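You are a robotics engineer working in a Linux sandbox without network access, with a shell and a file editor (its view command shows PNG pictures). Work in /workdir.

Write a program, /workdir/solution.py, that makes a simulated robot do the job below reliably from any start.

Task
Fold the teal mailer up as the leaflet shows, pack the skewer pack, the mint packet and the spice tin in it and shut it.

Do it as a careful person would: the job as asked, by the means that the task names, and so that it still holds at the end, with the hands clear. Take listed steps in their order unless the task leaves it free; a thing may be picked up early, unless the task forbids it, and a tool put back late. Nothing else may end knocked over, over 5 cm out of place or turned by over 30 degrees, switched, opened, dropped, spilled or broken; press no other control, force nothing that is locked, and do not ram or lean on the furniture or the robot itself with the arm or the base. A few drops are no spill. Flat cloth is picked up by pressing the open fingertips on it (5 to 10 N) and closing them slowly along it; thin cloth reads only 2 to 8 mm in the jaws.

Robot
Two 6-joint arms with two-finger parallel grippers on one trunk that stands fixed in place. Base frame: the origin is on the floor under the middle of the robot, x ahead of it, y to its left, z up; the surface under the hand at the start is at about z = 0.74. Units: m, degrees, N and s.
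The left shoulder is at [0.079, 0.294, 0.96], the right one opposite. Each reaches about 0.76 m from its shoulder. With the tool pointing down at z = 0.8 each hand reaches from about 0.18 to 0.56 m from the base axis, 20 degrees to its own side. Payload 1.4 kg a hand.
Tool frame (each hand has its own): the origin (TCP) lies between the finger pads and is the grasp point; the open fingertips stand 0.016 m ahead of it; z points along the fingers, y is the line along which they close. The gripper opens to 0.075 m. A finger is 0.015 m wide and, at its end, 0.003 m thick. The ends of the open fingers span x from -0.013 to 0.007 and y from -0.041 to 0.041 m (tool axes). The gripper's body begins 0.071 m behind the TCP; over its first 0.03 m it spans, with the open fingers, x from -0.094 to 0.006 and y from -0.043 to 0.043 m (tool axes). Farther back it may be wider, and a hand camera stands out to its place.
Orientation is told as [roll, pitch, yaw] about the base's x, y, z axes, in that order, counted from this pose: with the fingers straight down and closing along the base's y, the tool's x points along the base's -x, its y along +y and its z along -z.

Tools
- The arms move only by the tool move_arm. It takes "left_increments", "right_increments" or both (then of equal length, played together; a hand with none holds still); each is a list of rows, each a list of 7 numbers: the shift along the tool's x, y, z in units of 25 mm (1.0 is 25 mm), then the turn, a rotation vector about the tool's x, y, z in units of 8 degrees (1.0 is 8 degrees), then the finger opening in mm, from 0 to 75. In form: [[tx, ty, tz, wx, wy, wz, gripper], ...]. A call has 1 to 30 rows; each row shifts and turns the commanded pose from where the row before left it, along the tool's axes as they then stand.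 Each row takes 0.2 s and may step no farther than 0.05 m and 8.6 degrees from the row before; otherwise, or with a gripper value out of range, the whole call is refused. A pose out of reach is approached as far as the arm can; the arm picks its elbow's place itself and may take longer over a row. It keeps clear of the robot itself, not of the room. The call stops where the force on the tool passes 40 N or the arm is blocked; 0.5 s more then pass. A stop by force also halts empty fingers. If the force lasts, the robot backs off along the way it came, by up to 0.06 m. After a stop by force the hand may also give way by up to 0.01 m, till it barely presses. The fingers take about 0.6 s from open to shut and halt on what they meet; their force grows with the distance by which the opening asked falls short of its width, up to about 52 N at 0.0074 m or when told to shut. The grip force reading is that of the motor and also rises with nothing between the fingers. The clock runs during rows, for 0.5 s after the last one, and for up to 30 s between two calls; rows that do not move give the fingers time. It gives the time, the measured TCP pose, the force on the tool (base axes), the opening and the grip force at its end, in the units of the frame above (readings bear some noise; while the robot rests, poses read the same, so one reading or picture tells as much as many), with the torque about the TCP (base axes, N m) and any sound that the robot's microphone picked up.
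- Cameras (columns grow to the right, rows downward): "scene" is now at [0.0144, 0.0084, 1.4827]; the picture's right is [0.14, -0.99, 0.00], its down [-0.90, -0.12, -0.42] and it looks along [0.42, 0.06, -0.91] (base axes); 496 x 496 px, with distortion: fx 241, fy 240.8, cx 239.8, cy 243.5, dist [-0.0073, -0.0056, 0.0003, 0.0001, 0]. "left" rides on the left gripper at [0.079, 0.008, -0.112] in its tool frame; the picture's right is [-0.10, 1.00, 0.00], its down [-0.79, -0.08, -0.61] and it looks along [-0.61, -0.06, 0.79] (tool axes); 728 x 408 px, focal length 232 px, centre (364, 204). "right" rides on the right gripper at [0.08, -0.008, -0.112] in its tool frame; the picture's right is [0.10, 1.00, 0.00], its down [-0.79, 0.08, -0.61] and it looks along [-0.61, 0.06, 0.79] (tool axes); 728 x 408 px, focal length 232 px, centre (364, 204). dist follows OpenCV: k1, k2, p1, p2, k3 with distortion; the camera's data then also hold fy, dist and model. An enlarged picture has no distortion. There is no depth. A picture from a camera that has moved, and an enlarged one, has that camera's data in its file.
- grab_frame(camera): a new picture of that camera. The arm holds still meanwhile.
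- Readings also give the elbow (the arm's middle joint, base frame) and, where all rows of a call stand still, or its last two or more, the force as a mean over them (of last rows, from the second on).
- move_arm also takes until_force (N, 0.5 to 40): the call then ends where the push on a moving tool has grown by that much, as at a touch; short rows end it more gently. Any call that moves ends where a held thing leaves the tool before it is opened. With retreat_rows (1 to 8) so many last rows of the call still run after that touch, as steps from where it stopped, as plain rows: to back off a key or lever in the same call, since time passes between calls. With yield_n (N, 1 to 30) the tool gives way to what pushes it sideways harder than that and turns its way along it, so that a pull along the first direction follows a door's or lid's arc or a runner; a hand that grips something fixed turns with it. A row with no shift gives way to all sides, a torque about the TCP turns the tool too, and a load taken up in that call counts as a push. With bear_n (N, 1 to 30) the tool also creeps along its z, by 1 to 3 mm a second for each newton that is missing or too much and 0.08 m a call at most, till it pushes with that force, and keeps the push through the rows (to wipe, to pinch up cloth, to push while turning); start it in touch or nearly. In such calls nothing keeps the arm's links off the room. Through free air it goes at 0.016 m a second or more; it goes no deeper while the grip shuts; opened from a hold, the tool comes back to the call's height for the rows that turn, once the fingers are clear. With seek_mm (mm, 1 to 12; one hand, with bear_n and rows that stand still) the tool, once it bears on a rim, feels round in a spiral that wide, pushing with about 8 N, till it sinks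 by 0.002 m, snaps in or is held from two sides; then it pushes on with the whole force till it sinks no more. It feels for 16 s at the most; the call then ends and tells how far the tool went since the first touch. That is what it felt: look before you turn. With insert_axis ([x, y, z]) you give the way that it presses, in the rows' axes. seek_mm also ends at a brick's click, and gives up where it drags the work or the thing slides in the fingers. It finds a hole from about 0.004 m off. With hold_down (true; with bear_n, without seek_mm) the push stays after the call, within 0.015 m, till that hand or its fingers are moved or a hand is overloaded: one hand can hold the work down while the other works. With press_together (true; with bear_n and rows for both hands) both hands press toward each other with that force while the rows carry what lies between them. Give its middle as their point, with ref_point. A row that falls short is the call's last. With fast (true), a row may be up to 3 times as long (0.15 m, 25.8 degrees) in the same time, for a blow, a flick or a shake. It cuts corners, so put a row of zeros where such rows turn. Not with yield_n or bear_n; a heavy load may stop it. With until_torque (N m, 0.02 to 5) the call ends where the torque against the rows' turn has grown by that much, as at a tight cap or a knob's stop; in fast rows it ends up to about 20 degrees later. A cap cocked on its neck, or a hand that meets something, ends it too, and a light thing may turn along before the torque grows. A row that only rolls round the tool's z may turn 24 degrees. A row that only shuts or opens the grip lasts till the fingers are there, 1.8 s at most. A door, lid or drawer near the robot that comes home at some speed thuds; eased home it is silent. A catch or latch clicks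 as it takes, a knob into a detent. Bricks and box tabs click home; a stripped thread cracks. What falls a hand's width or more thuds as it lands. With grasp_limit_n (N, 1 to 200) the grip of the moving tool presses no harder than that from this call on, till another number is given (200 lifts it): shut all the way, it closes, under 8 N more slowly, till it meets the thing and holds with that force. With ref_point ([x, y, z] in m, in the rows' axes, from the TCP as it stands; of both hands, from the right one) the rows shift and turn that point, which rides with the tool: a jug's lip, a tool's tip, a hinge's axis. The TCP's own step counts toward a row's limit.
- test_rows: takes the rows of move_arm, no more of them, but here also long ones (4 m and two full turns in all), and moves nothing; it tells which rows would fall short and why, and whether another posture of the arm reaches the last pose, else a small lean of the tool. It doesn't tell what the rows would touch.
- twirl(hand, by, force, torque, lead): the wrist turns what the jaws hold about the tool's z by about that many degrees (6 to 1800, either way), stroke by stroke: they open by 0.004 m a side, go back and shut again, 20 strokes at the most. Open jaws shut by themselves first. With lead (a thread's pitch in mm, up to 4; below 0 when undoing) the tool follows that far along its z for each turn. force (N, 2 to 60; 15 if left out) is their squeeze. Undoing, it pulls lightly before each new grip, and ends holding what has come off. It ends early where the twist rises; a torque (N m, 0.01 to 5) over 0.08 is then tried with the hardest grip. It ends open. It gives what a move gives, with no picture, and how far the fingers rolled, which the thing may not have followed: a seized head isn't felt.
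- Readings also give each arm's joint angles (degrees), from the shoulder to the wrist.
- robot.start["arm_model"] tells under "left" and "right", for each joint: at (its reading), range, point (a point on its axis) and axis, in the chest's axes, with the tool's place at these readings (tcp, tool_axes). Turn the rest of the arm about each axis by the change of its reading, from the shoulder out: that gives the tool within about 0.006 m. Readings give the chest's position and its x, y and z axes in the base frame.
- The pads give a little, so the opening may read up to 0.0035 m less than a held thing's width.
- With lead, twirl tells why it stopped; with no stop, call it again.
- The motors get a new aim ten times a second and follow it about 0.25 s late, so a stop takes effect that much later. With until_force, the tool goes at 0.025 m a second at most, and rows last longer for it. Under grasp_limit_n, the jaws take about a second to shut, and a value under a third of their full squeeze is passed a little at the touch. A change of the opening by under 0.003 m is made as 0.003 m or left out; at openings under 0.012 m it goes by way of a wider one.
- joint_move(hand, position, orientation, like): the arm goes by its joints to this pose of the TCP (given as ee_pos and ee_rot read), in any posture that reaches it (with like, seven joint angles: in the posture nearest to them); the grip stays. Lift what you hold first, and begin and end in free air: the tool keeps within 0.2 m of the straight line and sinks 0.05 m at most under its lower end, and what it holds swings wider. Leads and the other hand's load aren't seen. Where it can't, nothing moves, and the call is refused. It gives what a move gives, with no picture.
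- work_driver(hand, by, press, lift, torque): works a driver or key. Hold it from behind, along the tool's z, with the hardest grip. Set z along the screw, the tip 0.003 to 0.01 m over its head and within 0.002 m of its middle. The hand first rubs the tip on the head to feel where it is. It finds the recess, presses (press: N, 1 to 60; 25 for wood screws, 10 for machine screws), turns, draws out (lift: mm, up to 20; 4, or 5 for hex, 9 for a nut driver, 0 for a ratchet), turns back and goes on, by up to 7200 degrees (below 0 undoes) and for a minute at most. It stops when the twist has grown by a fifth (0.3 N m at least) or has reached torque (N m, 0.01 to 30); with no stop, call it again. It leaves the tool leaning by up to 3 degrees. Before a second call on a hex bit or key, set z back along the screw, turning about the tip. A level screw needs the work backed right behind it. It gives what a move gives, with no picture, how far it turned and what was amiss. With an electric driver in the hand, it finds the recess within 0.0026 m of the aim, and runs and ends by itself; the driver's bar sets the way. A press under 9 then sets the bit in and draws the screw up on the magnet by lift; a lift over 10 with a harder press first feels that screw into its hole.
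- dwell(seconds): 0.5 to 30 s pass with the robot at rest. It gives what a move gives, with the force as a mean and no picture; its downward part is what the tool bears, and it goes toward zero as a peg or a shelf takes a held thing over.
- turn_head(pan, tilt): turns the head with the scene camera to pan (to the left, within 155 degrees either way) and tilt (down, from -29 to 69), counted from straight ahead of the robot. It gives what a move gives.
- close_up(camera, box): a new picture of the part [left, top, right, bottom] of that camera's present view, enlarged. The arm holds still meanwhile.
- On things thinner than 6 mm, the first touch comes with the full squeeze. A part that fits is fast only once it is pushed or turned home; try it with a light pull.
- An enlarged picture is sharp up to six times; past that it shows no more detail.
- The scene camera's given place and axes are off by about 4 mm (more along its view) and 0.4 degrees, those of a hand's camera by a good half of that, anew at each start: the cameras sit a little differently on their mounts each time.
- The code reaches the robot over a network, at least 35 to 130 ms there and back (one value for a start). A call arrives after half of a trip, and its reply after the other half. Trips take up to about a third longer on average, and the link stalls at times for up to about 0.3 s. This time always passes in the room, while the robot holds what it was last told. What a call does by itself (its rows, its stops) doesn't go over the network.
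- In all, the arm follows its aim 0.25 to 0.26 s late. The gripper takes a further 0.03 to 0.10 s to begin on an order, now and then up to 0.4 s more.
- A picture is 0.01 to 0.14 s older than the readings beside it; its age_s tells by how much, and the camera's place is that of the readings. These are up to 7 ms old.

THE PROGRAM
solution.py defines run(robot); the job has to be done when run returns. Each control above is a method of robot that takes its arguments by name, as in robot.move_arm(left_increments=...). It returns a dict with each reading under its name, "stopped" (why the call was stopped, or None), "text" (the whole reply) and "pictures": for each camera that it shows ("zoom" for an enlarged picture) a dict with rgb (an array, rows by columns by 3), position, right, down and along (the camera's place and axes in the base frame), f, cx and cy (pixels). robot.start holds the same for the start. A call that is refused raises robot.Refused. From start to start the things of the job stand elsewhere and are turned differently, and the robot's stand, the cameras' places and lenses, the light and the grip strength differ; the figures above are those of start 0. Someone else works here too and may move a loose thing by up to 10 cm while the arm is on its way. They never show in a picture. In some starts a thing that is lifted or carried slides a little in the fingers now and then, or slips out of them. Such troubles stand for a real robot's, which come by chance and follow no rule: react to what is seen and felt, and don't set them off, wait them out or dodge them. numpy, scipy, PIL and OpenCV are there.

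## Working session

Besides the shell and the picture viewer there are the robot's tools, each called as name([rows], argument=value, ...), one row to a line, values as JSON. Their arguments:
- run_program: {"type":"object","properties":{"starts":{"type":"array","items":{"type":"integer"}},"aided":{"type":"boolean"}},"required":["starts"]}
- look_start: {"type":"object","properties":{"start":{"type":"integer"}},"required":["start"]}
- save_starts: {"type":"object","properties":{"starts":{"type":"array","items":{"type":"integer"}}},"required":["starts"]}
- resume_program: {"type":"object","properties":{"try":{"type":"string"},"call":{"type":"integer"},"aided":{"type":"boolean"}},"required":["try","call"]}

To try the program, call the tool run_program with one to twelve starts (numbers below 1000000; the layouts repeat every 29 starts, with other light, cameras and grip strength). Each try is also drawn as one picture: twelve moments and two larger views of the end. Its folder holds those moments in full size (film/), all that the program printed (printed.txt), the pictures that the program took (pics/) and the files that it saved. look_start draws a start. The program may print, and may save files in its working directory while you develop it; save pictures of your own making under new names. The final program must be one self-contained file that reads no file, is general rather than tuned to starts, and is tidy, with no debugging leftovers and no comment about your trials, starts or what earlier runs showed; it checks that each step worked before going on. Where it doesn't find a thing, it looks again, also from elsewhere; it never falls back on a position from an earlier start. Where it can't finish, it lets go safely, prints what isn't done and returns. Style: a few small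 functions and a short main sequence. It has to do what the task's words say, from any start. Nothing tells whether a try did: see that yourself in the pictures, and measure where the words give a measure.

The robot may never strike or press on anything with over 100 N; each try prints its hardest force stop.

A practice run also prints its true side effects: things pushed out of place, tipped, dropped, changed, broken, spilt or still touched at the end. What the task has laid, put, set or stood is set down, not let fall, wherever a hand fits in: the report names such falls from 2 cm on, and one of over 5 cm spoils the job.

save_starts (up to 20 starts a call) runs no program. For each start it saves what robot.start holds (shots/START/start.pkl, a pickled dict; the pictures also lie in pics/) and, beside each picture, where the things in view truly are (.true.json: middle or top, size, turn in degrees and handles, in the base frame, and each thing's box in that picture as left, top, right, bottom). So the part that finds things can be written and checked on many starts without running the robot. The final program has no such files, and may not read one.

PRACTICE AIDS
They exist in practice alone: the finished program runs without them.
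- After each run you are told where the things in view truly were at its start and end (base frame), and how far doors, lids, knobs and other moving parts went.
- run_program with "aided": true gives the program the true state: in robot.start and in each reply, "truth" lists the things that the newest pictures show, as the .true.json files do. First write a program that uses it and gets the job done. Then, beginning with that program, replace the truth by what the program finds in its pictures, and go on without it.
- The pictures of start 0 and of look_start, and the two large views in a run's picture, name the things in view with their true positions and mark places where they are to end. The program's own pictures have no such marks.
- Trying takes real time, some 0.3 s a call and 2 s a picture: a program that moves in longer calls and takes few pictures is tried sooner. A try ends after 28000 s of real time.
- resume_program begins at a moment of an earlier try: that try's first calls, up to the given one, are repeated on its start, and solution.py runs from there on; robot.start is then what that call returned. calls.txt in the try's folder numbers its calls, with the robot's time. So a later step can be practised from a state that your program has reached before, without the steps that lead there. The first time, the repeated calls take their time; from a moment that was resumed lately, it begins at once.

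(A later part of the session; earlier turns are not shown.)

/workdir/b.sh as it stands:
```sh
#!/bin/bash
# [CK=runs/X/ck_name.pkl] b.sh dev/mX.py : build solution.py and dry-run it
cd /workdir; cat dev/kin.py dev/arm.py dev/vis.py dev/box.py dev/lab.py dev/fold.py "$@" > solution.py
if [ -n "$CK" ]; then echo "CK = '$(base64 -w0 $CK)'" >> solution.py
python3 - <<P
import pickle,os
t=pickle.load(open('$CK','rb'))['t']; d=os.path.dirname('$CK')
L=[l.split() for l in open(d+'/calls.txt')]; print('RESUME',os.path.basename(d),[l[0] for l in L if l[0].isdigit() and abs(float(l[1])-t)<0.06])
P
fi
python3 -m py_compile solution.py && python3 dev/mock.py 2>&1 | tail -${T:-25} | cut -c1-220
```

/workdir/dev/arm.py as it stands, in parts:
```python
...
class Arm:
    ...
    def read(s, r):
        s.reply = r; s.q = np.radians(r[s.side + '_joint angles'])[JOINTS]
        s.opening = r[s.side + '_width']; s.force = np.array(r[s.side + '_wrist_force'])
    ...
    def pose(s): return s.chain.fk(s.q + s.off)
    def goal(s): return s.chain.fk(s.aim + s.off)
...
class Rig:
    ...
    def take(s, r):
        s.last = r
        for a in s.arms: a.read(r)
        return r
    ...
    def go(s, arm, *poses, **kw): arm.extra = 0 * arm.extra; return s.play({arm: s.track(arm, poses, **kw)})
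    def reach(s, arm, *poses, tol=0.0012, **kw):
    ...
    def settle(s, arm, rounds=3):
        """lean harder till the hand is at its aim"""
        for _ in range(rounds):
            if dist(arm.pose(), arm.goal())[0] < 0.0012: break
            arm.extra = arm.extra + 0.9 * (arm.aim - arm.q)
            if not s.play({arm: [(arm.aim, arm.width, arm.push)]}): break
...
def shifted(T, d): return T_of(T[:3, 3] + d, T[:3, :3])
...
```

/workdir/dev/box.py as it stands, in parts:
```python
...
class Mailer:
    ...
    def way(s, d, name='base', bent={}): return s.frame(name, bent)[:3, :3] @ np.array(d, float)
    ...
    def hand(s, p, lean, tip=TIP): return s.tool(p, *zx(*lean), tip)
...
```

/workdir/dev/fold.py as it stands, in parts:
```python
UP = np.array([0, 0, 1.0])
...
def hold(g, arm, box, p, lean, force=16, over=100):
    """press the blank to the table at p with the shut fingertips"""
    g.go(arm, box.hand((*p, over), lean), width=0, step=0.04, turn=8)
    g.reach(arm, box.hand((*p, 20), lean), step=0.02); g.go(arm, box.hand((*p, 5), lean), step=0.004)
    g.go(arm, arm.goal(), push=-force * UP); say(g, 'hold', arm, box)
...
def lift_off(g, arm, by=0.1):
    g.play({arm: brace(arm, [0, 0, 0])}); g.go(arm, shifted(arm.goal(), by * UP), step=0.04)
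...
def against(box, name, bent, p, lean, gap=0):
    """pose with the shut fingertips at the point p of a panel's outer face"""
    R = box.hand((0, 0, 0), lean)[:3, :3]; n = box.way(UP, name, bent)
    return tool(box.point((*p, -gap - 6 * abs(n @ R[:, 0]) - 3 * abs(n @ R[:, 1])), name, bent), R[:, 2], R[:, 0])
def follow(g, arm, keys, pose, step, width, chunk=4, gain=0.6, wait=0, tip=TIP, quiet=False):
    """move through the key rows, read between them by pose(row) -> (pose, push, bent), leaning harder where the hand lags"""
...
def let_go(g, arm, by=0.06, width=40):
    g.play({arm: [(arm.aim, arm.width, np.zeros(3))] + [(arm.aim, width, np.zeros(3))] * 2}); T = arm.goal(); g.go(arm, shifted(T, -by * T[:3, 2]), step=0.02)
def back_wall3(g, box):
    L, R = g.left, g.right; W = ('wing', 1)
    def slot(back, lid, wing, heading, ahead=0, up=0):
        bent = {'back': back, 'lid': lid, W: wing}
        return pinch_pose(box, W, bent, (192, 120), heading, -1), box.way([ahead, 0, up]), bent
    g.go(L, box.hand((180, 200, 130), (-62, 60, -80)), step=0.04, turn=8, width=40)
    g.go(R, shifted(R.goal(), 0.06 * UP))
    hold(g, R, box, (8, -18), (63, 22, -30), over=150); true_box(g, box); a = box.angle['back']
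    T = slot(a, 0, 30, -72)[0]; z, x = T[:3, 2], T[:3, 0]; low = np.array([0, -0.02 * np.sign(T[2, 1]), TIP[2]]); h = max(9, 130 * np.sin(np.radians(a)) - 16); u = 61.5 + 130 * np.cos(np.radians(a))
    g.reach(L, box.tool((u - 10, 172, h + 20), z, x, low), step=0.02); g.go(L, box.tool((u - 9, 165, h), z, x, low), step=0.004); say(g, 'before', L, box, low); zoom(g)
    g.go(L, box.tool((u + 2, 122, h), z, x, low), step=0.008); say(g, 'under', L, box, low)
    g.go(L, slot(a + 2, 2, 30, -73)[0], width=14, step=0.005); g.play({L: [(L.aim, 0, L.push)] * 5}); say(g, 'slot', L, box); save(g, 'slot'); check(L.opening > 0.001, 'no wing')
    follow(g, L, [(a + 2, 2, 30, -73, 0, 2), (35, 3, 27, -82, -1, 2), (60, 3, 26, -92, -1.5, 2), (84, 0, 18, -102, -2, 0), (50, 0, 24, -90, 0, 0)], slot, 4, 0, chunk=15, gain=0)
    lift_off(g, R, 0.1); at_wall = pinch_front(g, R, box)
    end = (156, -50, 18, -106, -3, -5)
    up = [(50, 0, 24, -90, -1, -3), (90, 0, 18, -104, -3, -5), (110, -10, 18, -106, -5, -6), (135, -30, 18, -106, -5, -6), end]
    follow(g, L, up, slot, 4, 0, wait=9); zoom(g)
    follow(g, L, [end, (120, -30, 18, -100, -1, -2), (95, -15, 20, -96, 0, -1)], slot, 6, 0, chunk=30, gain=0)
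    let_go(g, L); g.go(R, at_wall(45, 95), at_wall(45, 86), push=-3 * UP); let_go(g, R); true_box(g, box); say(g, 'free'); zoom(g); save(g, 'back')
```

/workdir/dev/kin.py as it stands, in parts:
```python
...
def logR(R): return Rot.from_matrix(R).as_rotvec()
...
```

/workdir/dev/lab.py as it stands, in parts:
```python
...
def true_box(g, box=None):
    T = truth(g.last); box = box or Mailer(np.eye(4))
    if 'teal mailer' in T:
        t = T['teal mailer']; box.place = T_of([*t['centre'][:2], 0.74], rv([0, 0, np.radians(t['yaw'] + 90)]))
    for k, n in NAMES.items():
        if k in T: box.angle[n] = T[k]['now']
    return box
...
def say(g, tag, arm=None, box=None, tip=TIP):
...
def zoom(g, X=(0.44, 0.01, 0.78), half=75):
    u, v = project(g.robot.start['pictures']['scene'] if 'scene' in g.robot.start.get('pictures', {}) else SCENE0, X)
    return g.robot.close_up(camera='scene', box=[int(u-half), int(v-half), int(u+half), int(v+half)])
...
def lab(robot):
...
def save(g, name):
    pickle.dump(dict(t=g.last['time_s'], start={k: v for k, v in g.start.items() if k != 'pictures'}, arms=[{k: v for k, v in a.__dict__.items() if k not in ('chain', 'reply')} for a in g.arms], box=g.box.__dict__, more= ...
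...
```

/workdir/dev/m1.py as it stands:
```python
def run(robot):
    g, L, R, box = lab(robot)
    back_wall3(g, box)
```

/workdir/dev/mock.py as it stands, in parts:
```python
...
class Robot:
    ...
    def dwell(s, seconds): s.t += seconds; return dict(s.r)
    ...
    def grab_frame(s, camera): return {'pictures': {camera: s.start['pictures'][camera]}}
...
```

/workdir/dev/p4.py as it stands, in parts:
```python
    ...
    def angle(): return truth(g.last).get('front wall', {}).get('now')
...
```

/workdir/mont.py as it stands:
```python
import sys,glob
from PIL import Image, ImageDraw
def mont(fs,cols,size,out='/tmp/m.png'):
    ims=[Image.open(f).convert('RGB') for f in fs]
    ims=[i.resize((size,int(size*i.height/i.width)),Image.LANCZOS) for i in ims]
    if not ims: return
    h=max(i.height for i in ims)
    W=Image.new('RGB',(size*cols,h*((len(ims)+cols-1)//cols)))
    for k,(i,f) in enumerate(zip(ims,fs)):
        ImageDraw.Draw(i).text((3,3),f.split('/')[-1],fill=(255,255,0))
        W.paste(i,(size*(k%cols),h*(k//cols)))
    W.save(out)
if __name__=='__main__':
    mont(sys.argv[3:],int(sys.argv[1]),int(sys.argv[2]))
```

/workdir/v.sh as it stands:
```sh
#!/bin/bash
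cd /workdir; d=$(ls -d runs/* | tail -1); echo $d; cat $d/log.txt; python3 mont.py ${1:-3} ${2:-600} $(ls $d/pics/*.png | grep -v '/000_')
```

```bash
cd /workdir && ./v.sh 3 600 | tail -50; cat dev/mock.py dev/plan.py dev/geo.py dev/vis.py
```

```text
runs/048_start0
97 hold front=84 back=12 x=421 | p7,-18,4 e-1,0,-1 F0,1,20 
104 before  | p180,165,13 e0,0,3 F-10,0,4 
106 under  | p190,121,12 e-1,-1,2 F-10,1,6 
110 slot back=11 lid=4 lW=29 | p182,113,48 e-2,-4,-1 F4,-1,-4 w2.2 
113 go back=66 lid=-1 lW=26 | p96,115,115 e-4,-2,-12 F10,-3,-9 w2.2 
117 go back=47 lid=5 lW=24 y=2 | p129,118,99 e-7,0,-10 F-10,-1,2 w2.2 
126 front held front=64 back=43 lid=4 lW=23 y=-3 tilt=3 | p-85,-52,41 e-2,-2,0 F3,-1,5 w2.4 
128 go back=57 lid=2 lW=21 y=0 | p103,117,113 e-5,-1,-11 F9,-1,-2 w2.2 
129 go front=68 back=69 lW=18 x=419 tilt=6 | p71,118,127 e-6,-1,-5 F9,0,-2 w2.2 
130 go front=69 back=81 lW=16 tilt=7 | p41,118,130 e-5,-1,-2 F8,0,-2 w2.2 
132 go back=95 lid=-2 yaw=2 | p18,118,125 e-6,0,-2 F7,0,-2 w2.2 
133 go front=65 back=107 lid=-7 tilt=3 | p3,119,114 e-1,0,-5 F5,0,4 w2.2 
135 go front=63 lid=-9 y=2 tilt=1 | p-9,120,105 e3,1,-2 F3,1,4 w2.2 
136 go front=62 lid=-8 | p-14,120,103 e10,2,9 F2,3,8 w2.2 
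138 go lid=-6 x=417 | p-16,120,101 e11,1,16 F0,2,10 w2.2 
139 go  | p-17,120,100 e10,1,14 F-2,1,9 w2.2 
140 go  | p-18,120,99 e9,1,13 F-5,2,13 w2.2 
142 go lid=-12 | p-21,119,96 e6,0,10 F-5,2,12 w2.2 
143 go lid=-13 | p-22,118,95 e5,0,10 F-6,3,12 w2.2 
144 go lid=-14 | p-22,118,95 e5,0,10 F-6,3,13 w2.2 
146 go lid=-16 | p-23,118,94 e5,0,9 F-5,4,14 w2.2 
149 go front=63 back=80 lid=1 lW=20 | p57,121,120 e1,2,-12 F-7,0,3 w2.2 
157 free front=84 lW=13 x=428 y=-10 yaw=-1 |  
"""dry run of solution.py on an ideal robot: python3 dev/mock.py [start]"""
import sys, json, pickle, runpy, numpy as np, os
os.chdir('/tmp')
ns = runpy.run_path('/workdir/solution.py'); globals().update({k: v for k, v in ns.items() if not k.startswith('__')})
n = int(sys.argv[1]) if len(sys.argv) > 1 else 0
exec(open('/workdir/dev/geo.py').read())
_play = Rig.play; worst = {}
def _check(g, state, bent={}):
    P = {a: arm_pts(a.chain, q + a.off, w, a.sign) for a, (q, w, f) in state.items()}
    C = {a: arm_pts(a.chain, q + a.chain.fk(q, True)[1][:3].T @ f / STIFF + np.where(a.lean > 0, BAND[0], -BAND[1]) * a.lean, w, a.sign) for a, (q, w, f) in state.items()}
    f = sys._getframe(2)
    while f.f_code.co_name in ('go', 'reach', 'play', 'both', '<listcomp>', '<lambda>', 'settle', 'follow'): f = f.f_back
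    key = f'{f.f_code.co_name}:{f.f_lineno}<{f.f_back.f_code.co_name}:{f.f_back.f_lineno}'
    def note(kind, d, lim, what):
        if d < lim and d < worst.get((key, kind), (9,))[0]: worst[key, kind] = (d, what + ' ' + str([round(v) for v in bent.values()] or ''))
    d, a, b = gap(*P.values()); note('arms', d, 0.02, f'{a}-{b}')
    d, a, b = gap(*C.values()); note('ARMS CMD', d, 0.012, f'{a}-{b}')
    note('FOREARM CMD', forearm(*C.values()), 0.045, '')
    for a, parts in C.items():
        X = np.vstack([v for k, v in parts.items() if k != 'l1']); note('TRUNK CMD', np.maximum(X[:, 0] - 0.15, X[:, 2] - 0.92).min(), 0.015, a.side)
    for a, parts in P.items():
        for k, X in parts.items():
            if k == 'finger': X = X.reshape(2, len(FINGER), 3)[:, FINGER[:, 2] < -25].reshape(-1, 3)
            if k != 'l1': note('table', X[:, 2].min() - 0.74, 0.008, a.side + ' ' + k)
            box = getattr(g, 'box', None)
            if box is not None and k in ('body', 'cam', 'l3', 'l2', 'finger'):
                for nme, (_, _, _, poly) in PANELS.items():
                    F = box.frame(nme, bent); Y = (X - F[:3, 3]) @ F[:3, :3] * 1000; Y = Y[abs(Y[:, 2] - 1.5) < 7]
                    for y in Y:
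                        if cv2.pointPolygonTest(np.array(poly, 'f4'), (float(y[0]), float(y[1])), False) > 0: note('hit ' + short(nme), abs(y[2] - 1.5) / 1000, 0.005, a.side + ' ' + k)
def play(g, tracks, **kw):
    n = max(map(len, tracks.values()))
    for i in sorted({*range(0, n, 2), n - 1}):
        st = {a: tracks[a][min(i, len(tracks[a]) - 1)] if a in tracks else (a.aim, a.width, a.push) for a in g.arms}
        bent = {}
        for q, _, _ in st.values(): bent.update(TRACE.get(q.tobytes(), {}))
        _check(g, st, bent)
    return _play(g, tracks, **kw)
Rig.play = play
_joints = Arm.joints
def joints(a, T, q=None):
    q = _joints(a, T, q); f = sys._getframe(1)
    while f.f_code.co_name in ('go', 'reach', 'track', 'both', '<listcomp>', '<lambda>'): f = f.f_back
    key = (f'{f.f_code.co_name}:{f.f_lineno}<{f.f_back.f_code.co_name}:{f.f_back.f_lineno}', 'leaned')
    if a.turned > 3 and a.turned / 1000 > worst.get(key, (0,))[0]: worst[key] = (a.turned / 1000, a.side + str(np.degrees(q).round()))
    return q
Arm.joints = joints
Rig.touch = lambda g, arm, tip=TIP, **k: g.go(arm, shifted(arm.goal(), [0, 0, 0.742 - (arm.goal()[:3, :3] @ tip + arm.goal()[:3, 3])[2]]))
class Robot:
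    Refused = RuntimeError
    def __init__(s):
        s.start = pickle.load(open(f'/workdir/shots/{n}/start.pkl', 'rb')); T = {}
        for c in ('scene', 'left', 'right'):
            for t in json.load(open(f'/workdir/shots/{n}/pics/000_{c}.true.json'))['things']: T[t['name']] = t
        s.start['truth'] = [t for t in T.values() if 'mailer ' not in t['name']]; s.r = dict(s.start); s.t = 0
        s.ch = {h: Chain(s.start, h) for h in ('left', 'right')}
        s.q = {h: np.radians(s.start[h + '_joint angles'])[JOINTS] for h in s.ch}
        s.cmd = {h: read_pose(s.start, h) for h in s.ch}; s.qc = dict(s.q)
        if CK:
            ck = pickle.loads(__import__('base64').b64decode(CK)); s.start['truth'] = s.r['truth'] = []
            for d in ck['arms']: h = d['side']; s.q[h] = d['aim']; s.qc[h] = d['sent']; s.cmd[h] = d['cmd']; s.ch[h] = Chain(ck['start'], h)
    def move_arm(s, **kw):
        for h in s.ch:
            for r in kw.get(h + '_increments', []):
                assert np.linalg.norm(r[:3]) <= 2 and np.linalg.norm(r[3:6]) <= 8.6 / 8 and 0 <= r[6] <= 75
                s.cmd[h] = s.cmd[h] @ T_of(np.array(r[:3]) * .025, rv(np.radians(np.array(r[3:6]) * 8)))
                s.qc[h], e, _ = s.ch[h].ik(s.cmd[h], s.qc[h])
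                if e > 2e-3: print('MOCK short', h, s.cmd[h][:3, 3], e)
                s.q[h] = np.clip(s.q[h], s.qc[h] - BAND[0], s.qc[h] - BAND[1]); s.r[h + '_width'] = r[6] / 1000
            F = s.ch[h].fk(s.q[h]); s.r[h + '_ee_pos'] = list(F[:3, 3]); s.r[h + '_ee_rot'] = list(to_rpy(F[:3, :3]))
            s.r[h + '_joint angles'] = list(np.insert(np.degrees(s.q[h]), 2, 0))
        s.t += 0.6 + 0.2 * max(len(kw.get(h + '_increments', [])) for h in s.ch); s.r['time_s'] = round(s.t, 1)
        return dict(s.r)
    def joint_move(s, hand, position, orientation, like):
        s.cmd[hand] = T_of(position, rpy(orientation)); s.qc[hand], e, _ = s.ch[hand].ik(s.cmd[hand], np.radians(like)[JOINTS]); assert e < 1e-3
        return s.move_arm(**{hand + '_increments': [[0] * 6 + [s.r[hand + '_width'] * 1000]]})
    def dwell(s, seconds): s.t += seconds; return dict(s.r)
    def test_rows(s, **kw): return {}
    def turn_head(s, **kw): return dict(s.r)
    def grab_frame(s, camera): return {'pictures': {camera: s.start['pictures'][camera]}}
    def close_up(s, camera, box): return {'pictures': {'zoom': s.start['pictures'][camera]}}
if os.path.exists('log.txt'): os.remove('log.txt')
r = Robot()
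try: run(r)
finally:
    for (k, kind), (d, what) in worst.items(): print(k, kind, round(d * 1000), what)
print('mock ok', round(r.t), 's')
"""offline pose design: exec after solution.py"""
import sys, pickle, runpy, os, numpy as np
os.chdir('/tmp')
globals().update({k: v for k, v in runpy.run_path('/workdir/solution.py').items() if not k.startswith('__')})
exec(open('/workdir/dev/geo.py').read())
START = pickle.load(open('/workdir/shots/0/start.pkl', 'rb'))
L, R = Arm(START, 'left'), Arm(START, 'right')
for a in (L, R): a.off = np.radians([0, -2.5, 4, -4, 0, 0])
box = Mailer(T_of([0.42, 0, 0.74], np.eye(3)))
HULL = {}
for n, (_, _, _, poly) in PANELS.items():
    P = cv2.convexHull(np.array(poly, 'f4'))[:, 0].astype(float); E = np.roll(P, -1, 0) - P; N = np.c_[E[:, 1], -E[:, 0]] / np.linalg.norm(E, axis=1)[:, None]
    if ((P.mean(0) - P[0]) @ N[0]) > 0: N = -N
    HULL[n] = (N, (N * P).sum(1))
def clear(arm, T, w=0, bent={}, skip=(), q0=None, tipfree=28):
    """joints, points, and least clearance (mm) with its reason"""
    try: q = arm.joints(T, q0)
    except Unreachable: return None, None, (-100, 'reach')
    P = arm_pts(arm.chain, q + arm.off, w, arm.sign); out = [(30 - 4 * arm.turned, 'leaned'), (np.degrees(q[2] + arm.off[2]) - 28, 'stretched')]
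    parts = dict(P); parts['finger'] = P['finger'].reshape(2, len(FINGER), 3)[:, FINGER[:, 2] < 16 - tipfree].reshape(-1, 3); parts.pop('l1')
    X = np.vstack(list(parts.values())); K = np.concatenate([[k] * len(v) for k, v in parts.items()]); bonus = np.where(K == 'finger', 8, 0)
    d = (X[:, 2] - 0.743) * 1000 + bonus; out.append((d.min(), 'table ' + K[d.argmin()]))
    d = np.maximum(X[:, 0] - 0.15, X[:, 2] - 0.92) * 1000; out.append((d.min(), 'trunk ' + K[d.argmin()]))
    for n, (N, c) in HULL.items():
        if n in skip: continue
        F = box.frame(n, bent)
        if F[2, 2] > 0.9999 and F[2, 3] < 0.7405: continue
        Y = (X - F[:3, 3]) @ F[:3, :3] * 1000
        d = np.hypot(np.maximum((Y[:, :2] @ N.T - c).max(1), 0), Y[:, 2] - 1.5) - 5 + bonus; out.append((d.min(), short(n) + ' ' + K[d.argmin()]))
    return q, P, min(out)
def pair(a, b):
    if a[1] is None or b[1] is None: return (-100, 'reach')
    d, i, j = gap(a[1], b[1]); return (d * 1000 - 10, f'arms {i}-{j}')
def cmd(arm, c, w, push):
    if c[0] is None: return c
    return c[0], arm_pts(arm.chain, c[0] + arm.chain.fk(c[0], True)[1][:3].T @ np.array(push, float) / STIFF, w, arm.sign), c[2]
def trunk(c):
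    if c[1] is None: return (-100, 'reach')
    X = np.vstack([v for k, v in c[1].items() if k != 'l1']); return (np.maximum(X[:, 0] - 0.15, X[:, 2] - 0.92).min() * 1000 - 8, 'cmd trunk')
def search(f, p, sd, n=500, lo=-np.inf, hi=np.inf, cap=22, seed=0):
    """f(p) -> list of (clearance, reason)"""
    rng = np.random.default_rng(seed); p0 = np.array(p, float); sd = np.array(sd, float)
    def score(p):
        o = f(p); v = np.minimum([x[0] for x in o], cap); return v.min() + 0.2 * v.mean() - 0.15 * (((p - p0) / np.maximum(sd, 1e-9)) ** 2).sum(), o
    best = p0; sb, ob = score(best)
    for i in range(n):
        c = np.clip(best + sd * rng.normal(size=len(sd)) * (rng.random(len(sd)) < 0.5) * rng.choice([1, .4, .15]), lo, hi); s, o = score(c)
        if s > sb: best, sb, ob = c, s, o
    print(np.round(best).tolist(), [(round(a), b) for a, b in sorted(ob)[:5]])
    return best
def draw(states, bent={}, out='/tmp/m.png'):
    img = np.full((500, 1500, 3), 255, 'u1')
    views = [lambda X: np.c_[250 - X[:, 1] * 650, 540 - X[:, 0] * 650], lambda X: np.c_[480 + X[:, 0] * 650, 480 - (X[:, 2] - .74) * 650], lambda X: np.c_[1250 - X[:, 1] * 650, 480 - (X[:, 2] - .74) * 650]]
    for v in views:
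        for s, col in zip(states, ((200, 0, 0), (0, 0, 200))):
            for x, y in v(np.vstack(list(s[1].values()))).astype(int): cv2.circle(img, (x, y), 1, col)
        for n, (_, _, _, poly) in PANELS.items(): cv2.polylines(img, [v(np.array([box.point((*p, 1.5), n, bent) for p in poly])).astype('i4')], True, (0, 140, 0), 2)
    cv2.imwrite(out, img)
def duo(l, r, fl=(0, 0, 0), fr=(0, 0, 0), wl=0, wr=0, tag=''):
    """clearances of a pair of states and of their commanded poses"""
    cl, cr = cmd(L, l, wl, fl), cmd(R, r, wr, fr)
    return [(d, f'{tag} {n}') for d, n in (l[2], r[2], pair(l, r), (pair(cl, cr)[0] + 5, 'cmd ' + pair(cl, cr)[1]), (forearm(cl[1], cr[1]) * 1000 - 45 if cl[1] and cr[1] else -100, 'cmd forearm'), trunk(cl), trunk(cr))]
def plus(c, by): return c[0], c[1], (c[2][0] + by, c[2][1])
"""offline surface points of arm and hand"""
from scipy.spatial import cKDTree
def _boxpts(lo, hi, n=12):
    g = [np.linspace(a, b, max(2, int(abs(b - a) / n) + 2)) for a, b in zip(lo, hi)]
    P = np.stack(np.meshgrid(*g, indexing='ij'), -1).reshape(-1, 3)
    return P[((P == lo) | (P == hi)).any(1)]
def _cyl(a, b, r, n=12):
    a, b = np.array(a, float), np.array(b, float); d = (b - a) / np.linalg.norm(b - a); e = np.cross(d, [.3, .5, .8]); e /= np.linalg.norm(e); f = np.cross(d, e)
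    t = np.linspace(0, 1, int(np.linalg.norm(b - a) / n) + 2); w = np.linspace(0, 2 * np.pi, max(5, int(6.3 * r / n)), endpoint=False)
    ring = np.outer(np.cos(w), e) + np.outer(np.sin(w), f)
    return np.vstack([a + (b - a) * k + r * ring for k in t] + [a + r / 2 * ring, b + r / 2 * ring])
_Z = np.arange(16, -56, -3.); _X = np.interp(-_Z, [-16, 0, 20, 32, 44], [-6, -22, -43, -58, -94]); _Y = np.interp(-_Z, [-16, 0, 20, 42, 55], [3, 7, 14, 25, 27])
FINGER = np.array([(x, y, z) for z, x0, y0 in zip(_Z, _X, _Y) for x in np.linspace(x0, 6, max(3, int((6 - x0) / 7))) for y in (0, y0)])
BODY = np.vstack([_boxpts([-94, -45, -85], [6, 45, -56]), _cyl([-44, 0, -85], [-44, 0, -196], 29), _boxpts([-92, -15, -105], [-72, 15, -85])])
def hand_pts(w, sign=1):
    cam = np.vstack([_cyl([-15, 0, -125], [80, 8 * sign, -125], 6), _boxpts([78, 8 * sign - 13, -133], [104, 8 * sign + 13, -106])])
    return {'finger': np.vstack([FINGER + [0, w / 2, 0], FINGER * [1, -1, 1] - [0, w / 2, 0]]) / 1000, 'body': BODY / 1000, 'cam': cam / 1000}
LINKS = {1: _cyl([80, 0, 960], [80, 0, 1224], 42, 20), 2: np.vstack([_cyl([80, 0, 1224], [20, 0, 1280], 38, 20), _cyl([20, 0, 1280], [20, 0, 1469], 32, 15), _cyl([20, -35, 1469], [20, 35, 1469], 32)]),
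         3: np.vstack([_cyl([20, 0, 1469], [-45, 0, 1500], 25), _cyl([-19, 0, 1543], [-80, 0, 1543], 30)])}
def arm_pts(ch, q, w, sign):
    out = {}; T = ch.fk(q)
    for k, P in hand_pts(w, sign).items(): out[k] = P @ T[:3, :3].T + T[:3, 3]
    for j, P in LINKS.items():
        D = ch.fk(np.r_[q[:j + 1], np.zeros(5 - j)]) @ np.linalg.inv(ch.fk(np.zeros(6)))
        out[f'l{j}'] = (P / 1000 + [0, 0.3 * sign, 0]) @ D[:3, :3].T + D[:3, 3]
    return out
def gap(A, B):
    ka = np.concatenate([[k] * len(v) for k, v in A.items()]); kb = np.concatenate([[k] * len(v) for k, v in B.items()])
    d, i = cKDTree(np.vstack(list(A.values()))).query(np.vstack(list(B.values())), distance_upper_bound=0.15); j = d.argmin()
    return (d[j], ka[i[j]], kb[j]) if np.isfinite(d[j]) else (0.15, '', '')
def forearm(A, B): return min(gap({'l2': A['l2']}, B)[0], gap({'l2': B['l2']}, A)[0])
import cv2
def half_outline():
    arc = [(-131.5 + 11*np.cos(a), 11*np.sin(a)) for a in np.linspace(0, np.pi/2, 5)]
    return arc + [(-131.5,100),(-129.5,101),(-128,132),(-113,157),(-64,157),(-63,174),(-59,174.5),(-58.5,181),(-56,249),
      (56,249),(58.5,181),(59,174.5),(63,174),(64,157),(113,157),(128,132),(130,100),(135,93),(138,103),(142,112),(149,122),(160,135),(175,146.5),(187,153.5),(224,153.5),(247,93),(252,92),(253,87.5),(300,87.5),(310,83),(316,76),(318,67),(318,0)]
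def outline(step=4.0):
    h = half_outline(); P = np.array(h + [(u,-v) for u,v in h[-2:0:-1]])
    pts=[]; nrm=[]
    for a,b in zip(P, np.roll(P,-1,0)):
        L=np.linalg.norm(b-a); n=int(L/step)
        for i in range(n):
            pts.append(a+(b-a)*(i+.5)/n); nrm.append([-(b-a)[1]/L,(b-a)[0]/L])
    return P/1000, np.array(pts)/1000, np.array(nrm)
def cam_T(p): return T_of(p['position'], Rot.from_matrix(np.array([p['right'],p['down'],p['along']]).T).as_matrix())
def project(p, X, T=None):
    T = cam_T(p) if T is None else T
    d = (np.asarray(X) - T[:3,3]) @ T[:3,:3]
    z = np.maximum(d[...,2], 1e-3); x = d[...,0]/z; y = d[...,1]/z
    if 'dist' in p:
        k1,k2,p1,p2,k3 = p['dist']; r2 = np.minimum(x*x+y*y,3); k = 1+k1*r2+k2*r2**2+k3*r2**3
        x, y = x*k+2*p1*x*y+p2*(r2+2*x*x), y*k+p1*(r2+2*y*y)+2*p2*x*y
    return np.stack([p['cx']+p['f']*x, p['cy']+p.get('fy',p['f'])*y], -1)
def tealness(rgb):
    c = cv2.GaussianBlur(rgb.astype('f4'),(0,0),0.7)
    return (c[...,1]+c[...,2]-2*c[...,0])/(c.sum(-1)+30)
```

View /tmp/m.png

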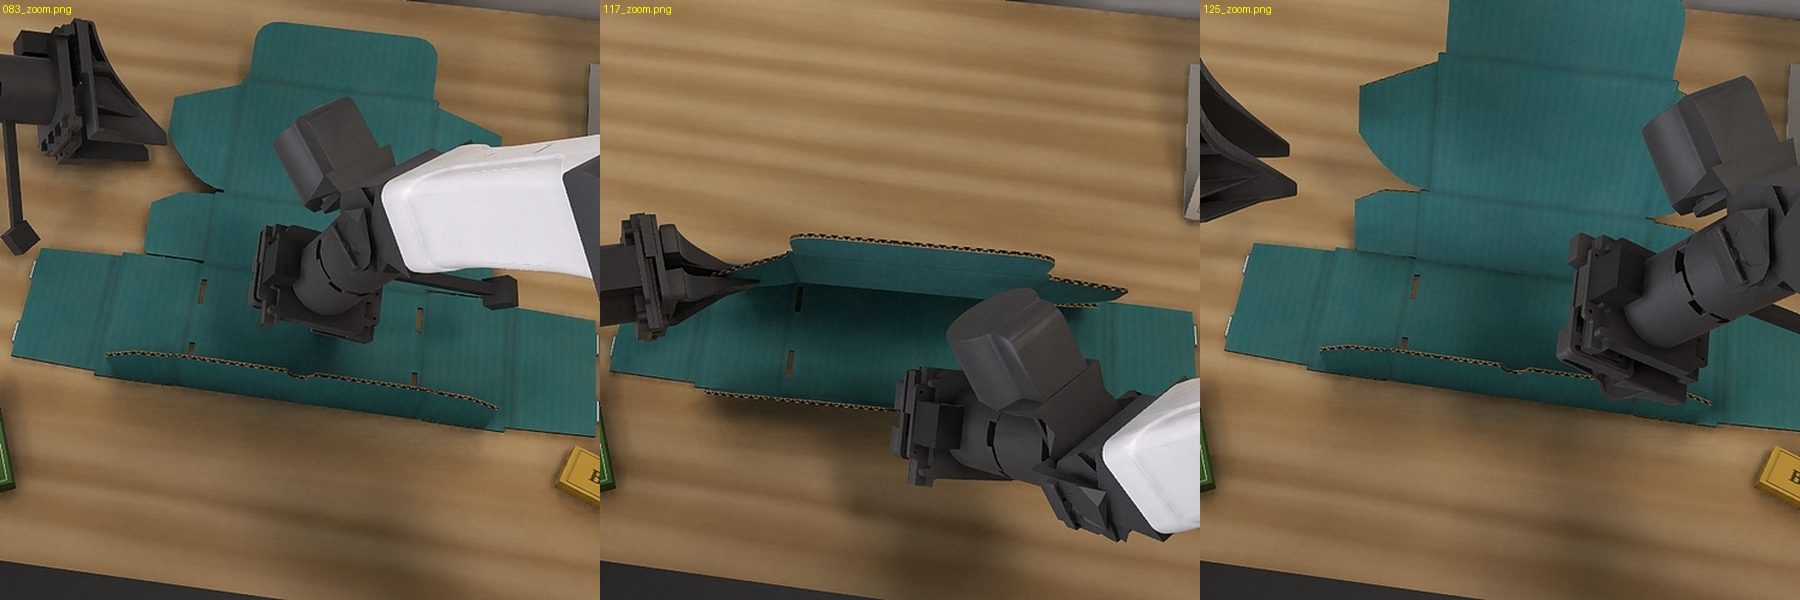

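```bash
cd /workdir
python3 - <<'E'
import re
s=open('dev/fold.py').read()
i=s.index("    follow(g, L, [(a + 2, 2, 30, -73, 0, 2)")
s=s[:i]+'''    follow(g, L, [(a + 2, 2, 30, -73, 0, 2), (35, 3, 27, -82, -1, 2), (60, 3, 26, -92, -1.5, 2), (80, 0, 18, -102, -2, 0), (86, 0, 16, -102, -2, -9)], slot, [4, 4, 4, 4, 2, 3], 0, chunk=15, gain=0)
    lift_off(g, R, 0.1); g.go(R, box.hand((-20, -230, 150), (63, 35, -30)), box.hand((90, -220, 110), (80, 55, -30)), step=0.04, turn=8); say(g, 'alone', L, box); save(g, 'alone')
    end = (158, -14, 0, -100, 0, -10)
    up = [(86, 0, 16, -102, -2, -9), (110, 0, 12, -104, -4, -10), (135, -8, 4, -104, -3, -10), end]
    follow(g, L, up, slot, 4, 0, wait=9, gain=0.4); zoom(g); g.robot.grab_frame(camera='right')
    follow(g, L, [end, (120, -8, 8, -102, -1, -5), (90, -5, 16, -100, 0, -3)], slot, 6, 0, chunk=30, gain=0)
    let_go(g, L); true_box(g, box); say(g, 'free'); zoom(g); g.robot.grab_frame(camera='right'); save(g, 'back')
'''
open('dev/fold.py','w').write(s)
s=open('dev/lab.py').read()
s=s.replace("""F{ints(arm.force)}\"""","""r{ints(np.degrees(logR(arm.pose()[:3, :3] @ arm.goal()[:3, :3].T)))} F{ints(arm.force)}\"""")
open('dev/lab.py','w').write(s)
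E
CK=runs/045_start0/ck_front.pkl ./b.sh dev/m1.py
```

```text
RESUME 045_start0 ['50']
mock ok 53 s
```

resume_program(try="045_start0", call=50, aided=true)

```text
start 0: the program ran to its end; ended at 143 s after 42 calls; force stops 0; side effects: none; picture: runs/049_start0/film.png
truly, at the start (base frame, m): teal mailer middle [0.424, 0.016, 0.741], turned -90.0 degrees; skewer pack middle [0.3, -0.295, 0.748], turned -112.0 degrees; teal mailer inside top [0.428, 0.016, 0.743], turned -90.0 degrees; mint packet middle [0.284, 0.262, 0.748], turned -157.0 degrees; spice tin middle [0.228, 0.411, 0.748], turned -64.0 degrees; teal mailer left front ear middle [0.329, 0.144, 0.741], turned to -0.0 degrees (shut 90.0, open 0.0); teal mailer front wall middle [0.327, 0.017, 0.741], turned to 0.0 degrees (shut 90.0, open 0.0); teal mailer right front ear middle [0.327, -0.111, 0.741], turned to -0.0 degrees (shut 90.0, open 0.0); teal mailer left wall top middle [0.425, 0.194, 0.741], turned to 0.0 degrees (shut 90.0, open 0.0); teal mailer left inner wall middle [0.425, 0.232, 0.741], turned to 0.0 degrees (shut 90.0, open 0.0); teal mailer left outer wall middle [0.425, 0.155, 0.741], turned to 0.0 degrees (shut 90.0, open 0.0); teal mailer right outer wall middle [0.423, -0.123, 0.741], turned to 0.0 degrees (shut 90.0, open 0.0); teal mailer right wall top middle [0.423, -0.162, 0.741], turned to 0.0 degrees (shut 90.0, open 0.0); teal mailer left back ear middle [0.52, 0.143, 0.741], turned to 0.0 degrees (shut 90.0, open 0.0); teal mailer right inner wall middle [0.422, -0.2, 0.741], turned to 0.0 degrees (shut 90.0, open 0.0); teal mailer right back ear middle [0.519, -0.112, 0.741], turned to 0.0 degrees (shut 90.0, open 0.0)
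truly, at the end (base frame, m): teal mailer middle [0.43, -0.003, 0.741], turned -86.0 degrees; skewer pack middle [0.289, -0.294, 0.748], turned -104.0 degrees; teal mailer inside top [0.434, -0.003, 0.743], turned -86.0 degrees; mint packet middle [0.284, 0.262, 0.748], turned -157.0 degrees; spice tin middle [0.228, 0.411, 0.748], turned -64.0 degrees; teal mailer left lid wing middle [0.489, 0.119, 0.873], turned to 12.8 degrees (shut 90.0, open 0.0); teal mailer right lid wing middle [0.511, -0.116, 0.872], turned to 0.1 degrees (shut 90.0, open 0.0); teal mailer right inner wall middle [0.444, -0.219, 0.742], turned to -0.1 degrees (shut 90.0, open 0.0); teal mailer left back ear middle [0.49, 0.129, 0.775], turned to -9.5 degrees (shut 90.0, open 0.0); teal mailer right back ear middle [0.507, -0.125, 0.775], turned to -9.5 degrees (shut 90.0, open 0.0); teal mailer right wall top middle [0.441, -0.18, 0.742], turned to -0.1 degrees (shut 90.0, open 0.0); teal mailer left inner wall middle [0.416, 0.213, 0.742], turned to 0.0 degrees (shut 90.0, open 0.0); teal mailer left wall top middle [0.418, 0.175, 0.742], turned to 0.0 degrees (shut 90.0, open 0.0); teal mailer right outer wall middle [0.439, -0.142, 0.742], turned to 0.1 degrees (shut 90.0, open 0.0); teal mailer left outer wall middle [0.421, 0.136, 0.742], turned to 0.3 degrees (shut 90.0, open 0.0); teal mailer left front ear middle [0.355, 0.12, 0.775], turned to -1.0 degrees (shut 90.0, open 0.0)
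truly, parts that move: teal mailer left front ear turns from 90 (shut) to 0 (open) degrees: -0 at the start, -1.1 to -0 on the way, -1 at the end; teal mailer front wall turns from 90 (shut) to 0 (open) degrees: 0 at the start, 0 to 84 on the way, 82.7 at the end; teal mailer right front ear turns from 90 (shut) to 0 (open) degrees: -0 at the start, -1 to -0 on the way, -1 at the end; teal mailer left wall top turns from 90 (shut) to 0 (open) degrees: 0 at the start, 0 to 0 on the way, 0 at the end; teal mailer left inner wall turns from 90 (shut) to 0 (open) degrees: 0 at the start, 0 to 0 on the way, 0 at the end; teal mailer left outer wall turns from 90 (shut) to 0 (open) degrees: 0 at the start, 0 to 1.5 on the way, 0.3 at the end; teal mailer right outer wall turns from 90 (shut) to 0 (open) degrees: 0 at the start, 0 to 0.1 on the way, 0.1 at the end; teal mailer right wall top turns from 90 (shut) to 0 (open) degrees: 0 at the start, -0.1 to 0 on the way, -0.1 at the end
```

```bash
cd /workdir && ./v.sh 3 600 | tail -50
```

```text
runs/049_start0
98 hold front=84 back=12 x=422 | p6,-18,4 e-2,0,-1 r0,0,0 F-1,0,21 
103 before  | p180,166,14 e1,1,3 r0,0,0 F-12,0,5 
105 under  | p192,121,16 e1,-1,5 r0,-1,0 F-11,0,6 
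109 slot back=10 lid=5 lW=30 | p184,113,48 e0,-3,0 r0,0,0 F12,-1,-5 w2.2 
113 go back=64 lid=2 lW=24 | p98,116,118 e-3,-2,-8 r0,3,1 F11,-2,-8 w2.2 
115 go back=85 lid=0 lW=17 | p59,119,119 e-4,0,-13 r1,2,1 F9,-1,3 w2.2 
120 alone lid=6 lW=14 x=417 y=-2 yaw=2 | p56,119,119 e-7,1,-14 r1,2,0 F7,-2,2 w2.2 
121 go lW=10 x=408 | p20,119,117 e-13,-1,-12 r0,4,0 F5,1,4 w2.2 
123 go lid=4 lW=8 x=405 y=-4 | p-8,117,111 e-13,-3,-9 r-1,3,-2 F-2,2,11 w2.2 
124 go back=123 lid=-1 lW=6 x=402 yaw=-1 | p-30,117,100 e-13,-3,-6 r-1,2,-1 F-2,1,12 w2.2 
126 go front=83 back=136 lW=4 yaw=-3 | p-42,118,86 e-6,-2,-2 r0,0,-1 F0,0,10 w2.2 
127 go back=140 lid=10 lBE=-7 rBE=-7 x=404 y=-6 yaw=-6 | p-44,117,74 e9,-3,11 r0,-5,-1 F-5,-1,14 w2.2 
129 go back=142 lid=9 lBE=-11 rBE=-11 | p-44,118,73 e8,-2,10 r0,-5,-1 F-4,0,13 w2.2 
130 go back=143 lid=8 lBE=-14 rBE=-14 | p-46,118,71 e7,-2,8 r0,-5,-1 F-2,-1,10 w2.2 
131 go back=144 lid=6 lBE=-17 rBE=-17 | p-47,118,69 e6,-2,6 r0,-4,-1 F-3,-4,8 w2.2 
133 go back=145 lid=5 lBE=-19 rBE=-19 | p-49,118,69 e3,-2,6 r0,-3,-1 F-1,-2,9 w2.2 
134 go back=146 lid=4 lBE=-22 rBE=-22 | p-49,118,68 e3,-2,4 r0,-3,-1 F-2,-4,8 w2.2 
136 go lBE=-24 rBE=-24 | p-50,118,68 e3,-2,4 r0,-2,-1 F0,-3,5 w2.2 
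136 go back=147 lid=2 lBE=-25 rBE=-25 | p-50,119,67 e2,-1,3 r0,-2,-1 F1,-6,6 w2.2 
140 go lBE=-10 lO=2 lW=13 rBE=-10 x=430 y=-3 yaw=4 | p58,122,120 e-1,3,-12 r1,1,1 F-6,2,3 w2.2 
143 free lO=0 |  
```

View /tmp/m.png

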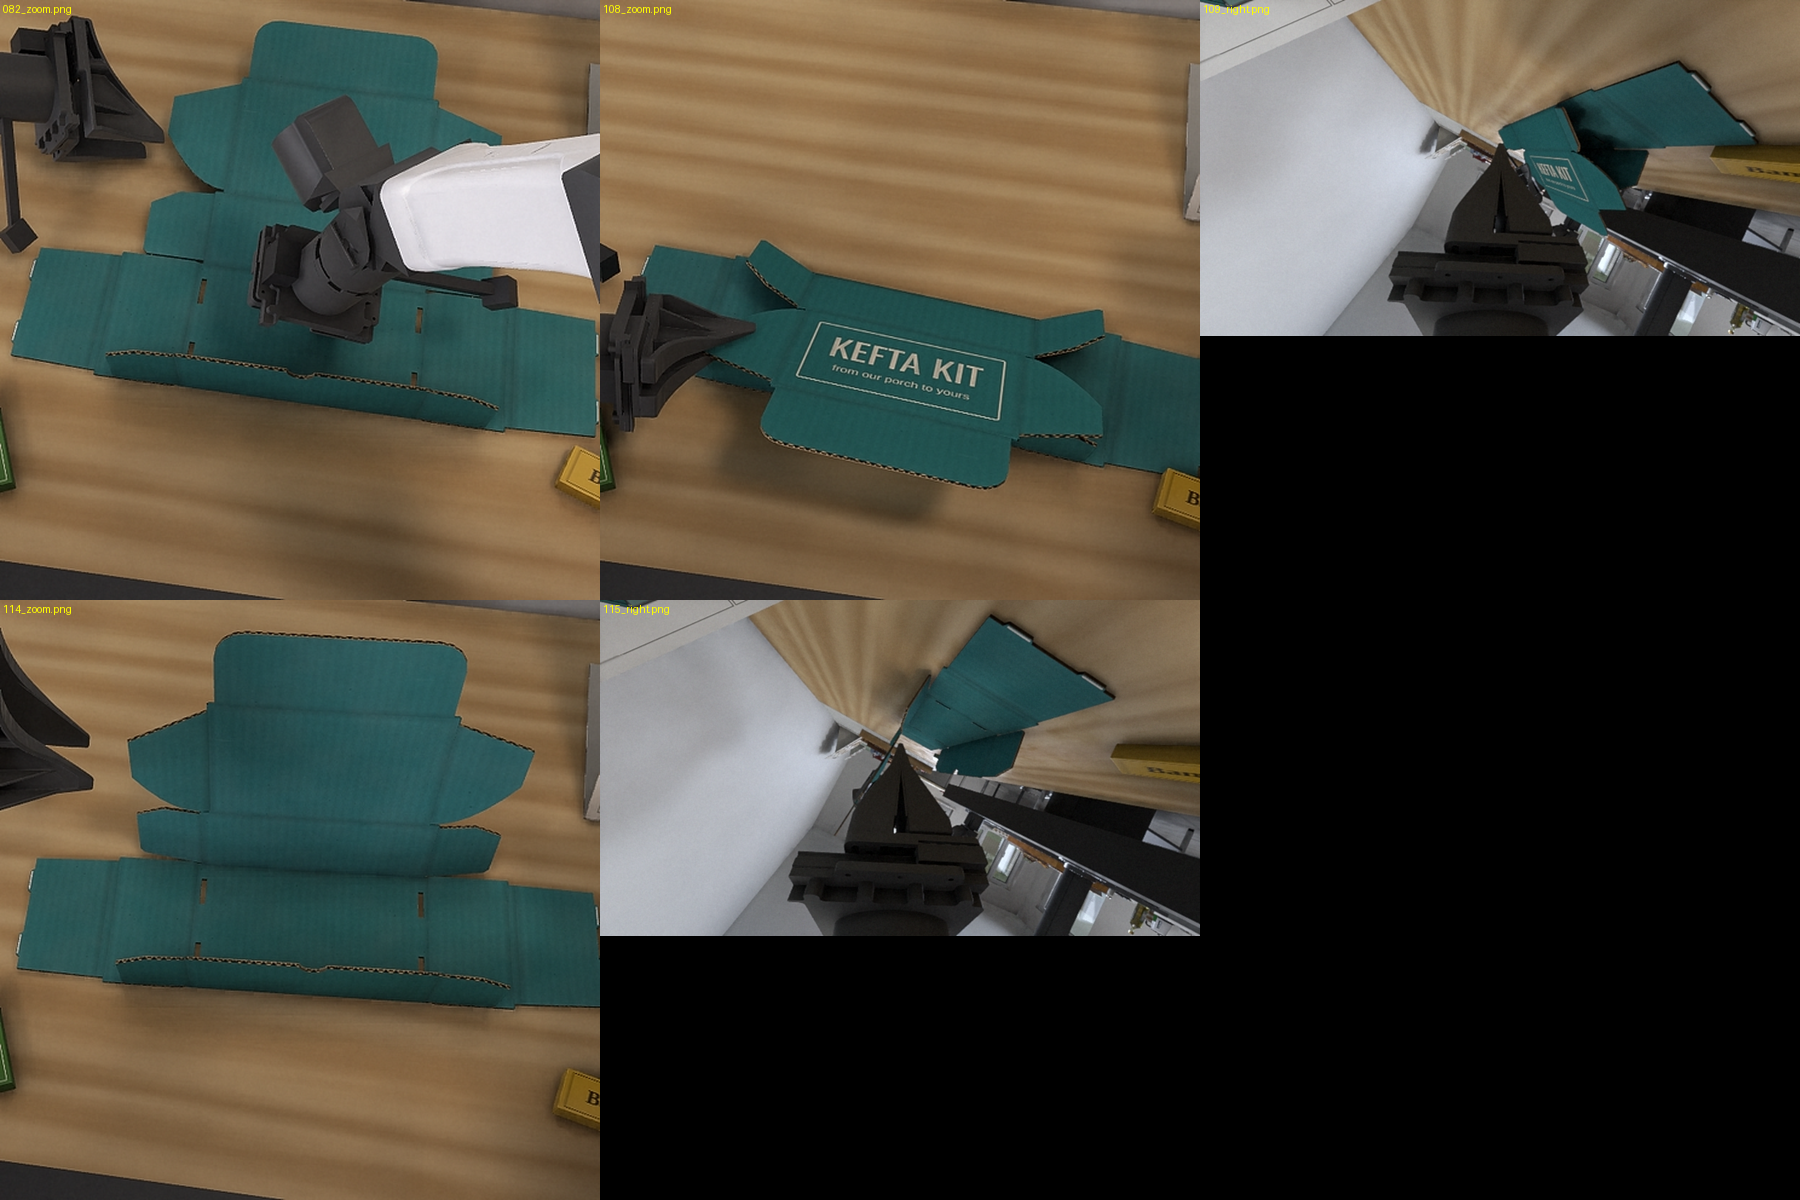

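```bash
cd /workdir
cat >> dev/fold.py <<'E'
def sided(s, lean): return s * lean[0], lean[1], s * lean[2]
def ears(g, box, s):
    arm, holder = (g.left, g.right)[::s]
    g.go(arm, box.hand((-60, s * 200, 130), sided(s, (-60, 55, -90))), width=0, step=0.04, turn=8)
    hold(g, holder, box, (-5, -s * 40), sided(s, (63, 22, -30)), over=130); true_box(g, box)
    for name, e, keys in ((('front ear', s), -1, [(0, -50, 22), (0, -50, 0), (90, -70, 0), (165, -80, 0)]), (('back ear', s), 1, [(-10, -95, 22), (-10, -95, 0), (90, -70, 0), (165, -45, 0)])):
        def push(a, az, gap, out=0): return against(box, name, {name: a}, (e * 92, s * (142 + out)), sided(s, (az, 55, -90)), gap), np.zeros(3), {name: a}
        T = push(*keys[0], 45)[0]
        g.go(arm, shifted(T, 0.02 * UP), step=0.04, turn=8); g.reach(arm, push(*keys[0])[0]); say(g, 'before', arm, box)
        follow(g, arm, keys, push, [9, 6, 8], 0, chunk=7, gain=0); g.settle(arm); say(g, 'in', arm, box); zoom(g)
        g.take(g.robot.dwell(seconds=6)); say(g, 'held', arm, box)
        follow(g, arm, [keys[-1], (100, -70, 6), (75, -70, 20)], push, [12, 8, 10], 0, chunk=30, gain=0); box.angle[name] = 88
        g.go(arm, shifted(arm.goal(), box.way([0, s * 0.05, 0.02]))); say(g, 'free'); zoom(g)
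    lift_off(g, holder, 0.11); true_box(g, box); save(g, f'ears{s}')
E
cat > dev/m1.py <<'E'
def run(robot):
    g, L, R, box = lab(robot)
    box.angle.update(front=83, back=85, lid=0)
    g.go(R, box.hand((-20, -230, 170), (63, 35, -30)), step=0.04, turn=8)
    ears(g, box, 1)
    ears(g, box, -1)
E
CK=runs/049_start0/ck_back.pkl ./b.sh dev/m1.py
```

```text
RESUME 049_start0 ['90']
ears:405<run:414 hit lW 1 left body [165]
ears:407<run:414 hit lW 0 left body [154]
hold:291<ears:400 hit lW 0 left finger 
hold:291<ears:400 hit lid 2 left finger 
hold:291<ears:400 hit tuck 5 left body 
Traceback (most recent call last):
  File "/workdir/dev/mock.py", line 84, in <module>
    try: run(r)
         ~~~^^^
  File "/workdir/solution.py", line 415, in run
    ears(g, box, -1)
    ~~~~^^^^^^^^^^^^
  File "/workdir/solution.py", line 404, in ears
    g.go(arm, shifted(T, 0.02 * UP), step=0.04, turn=8); g.reach(arm, push(*keys[0])[0]); say(g, 'before', arm, box)
    ~~~~^^^^^^^^^^^^^^^^^^^^^^^^^^^^^^^^^^^^^^^^^^^^^^^
  File "/workdir/solution.py", line 134, in go
    def go(s, arm, *poses, **kw): arm.extra = 0 * arm.extra; return s.play({arm: s.track(arm, poses, **kw)})
                                                                                 ~~~~~~~^^^^^^^^^^^^^^^^^^
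  File "/workdir/solution.py", line 131, in track
    q = arm.joints(T, q); out.append((q, width, np.array(push, float)))
  File "/workdir/dev/mock.py", line 42, in joints
    q = _joints(a, T, q); f = sys._getframe(1)
  File "/workdir/solution.py", line 80, in joints
    raise Unreachable(f'{s.side} {T[:3,3].round(3).tolist()} {to_rpy(T[:3,:3]).round()} q {np.degrees(q).round()} e {miss:.4f} {turn:.0f}')
<run_path>.Unreachable: right [0.553, -0.189, 0.797] [55.  0.  9.] q [ -3.  87.  19.  79.  35. -16.] e 0.0071 8
```

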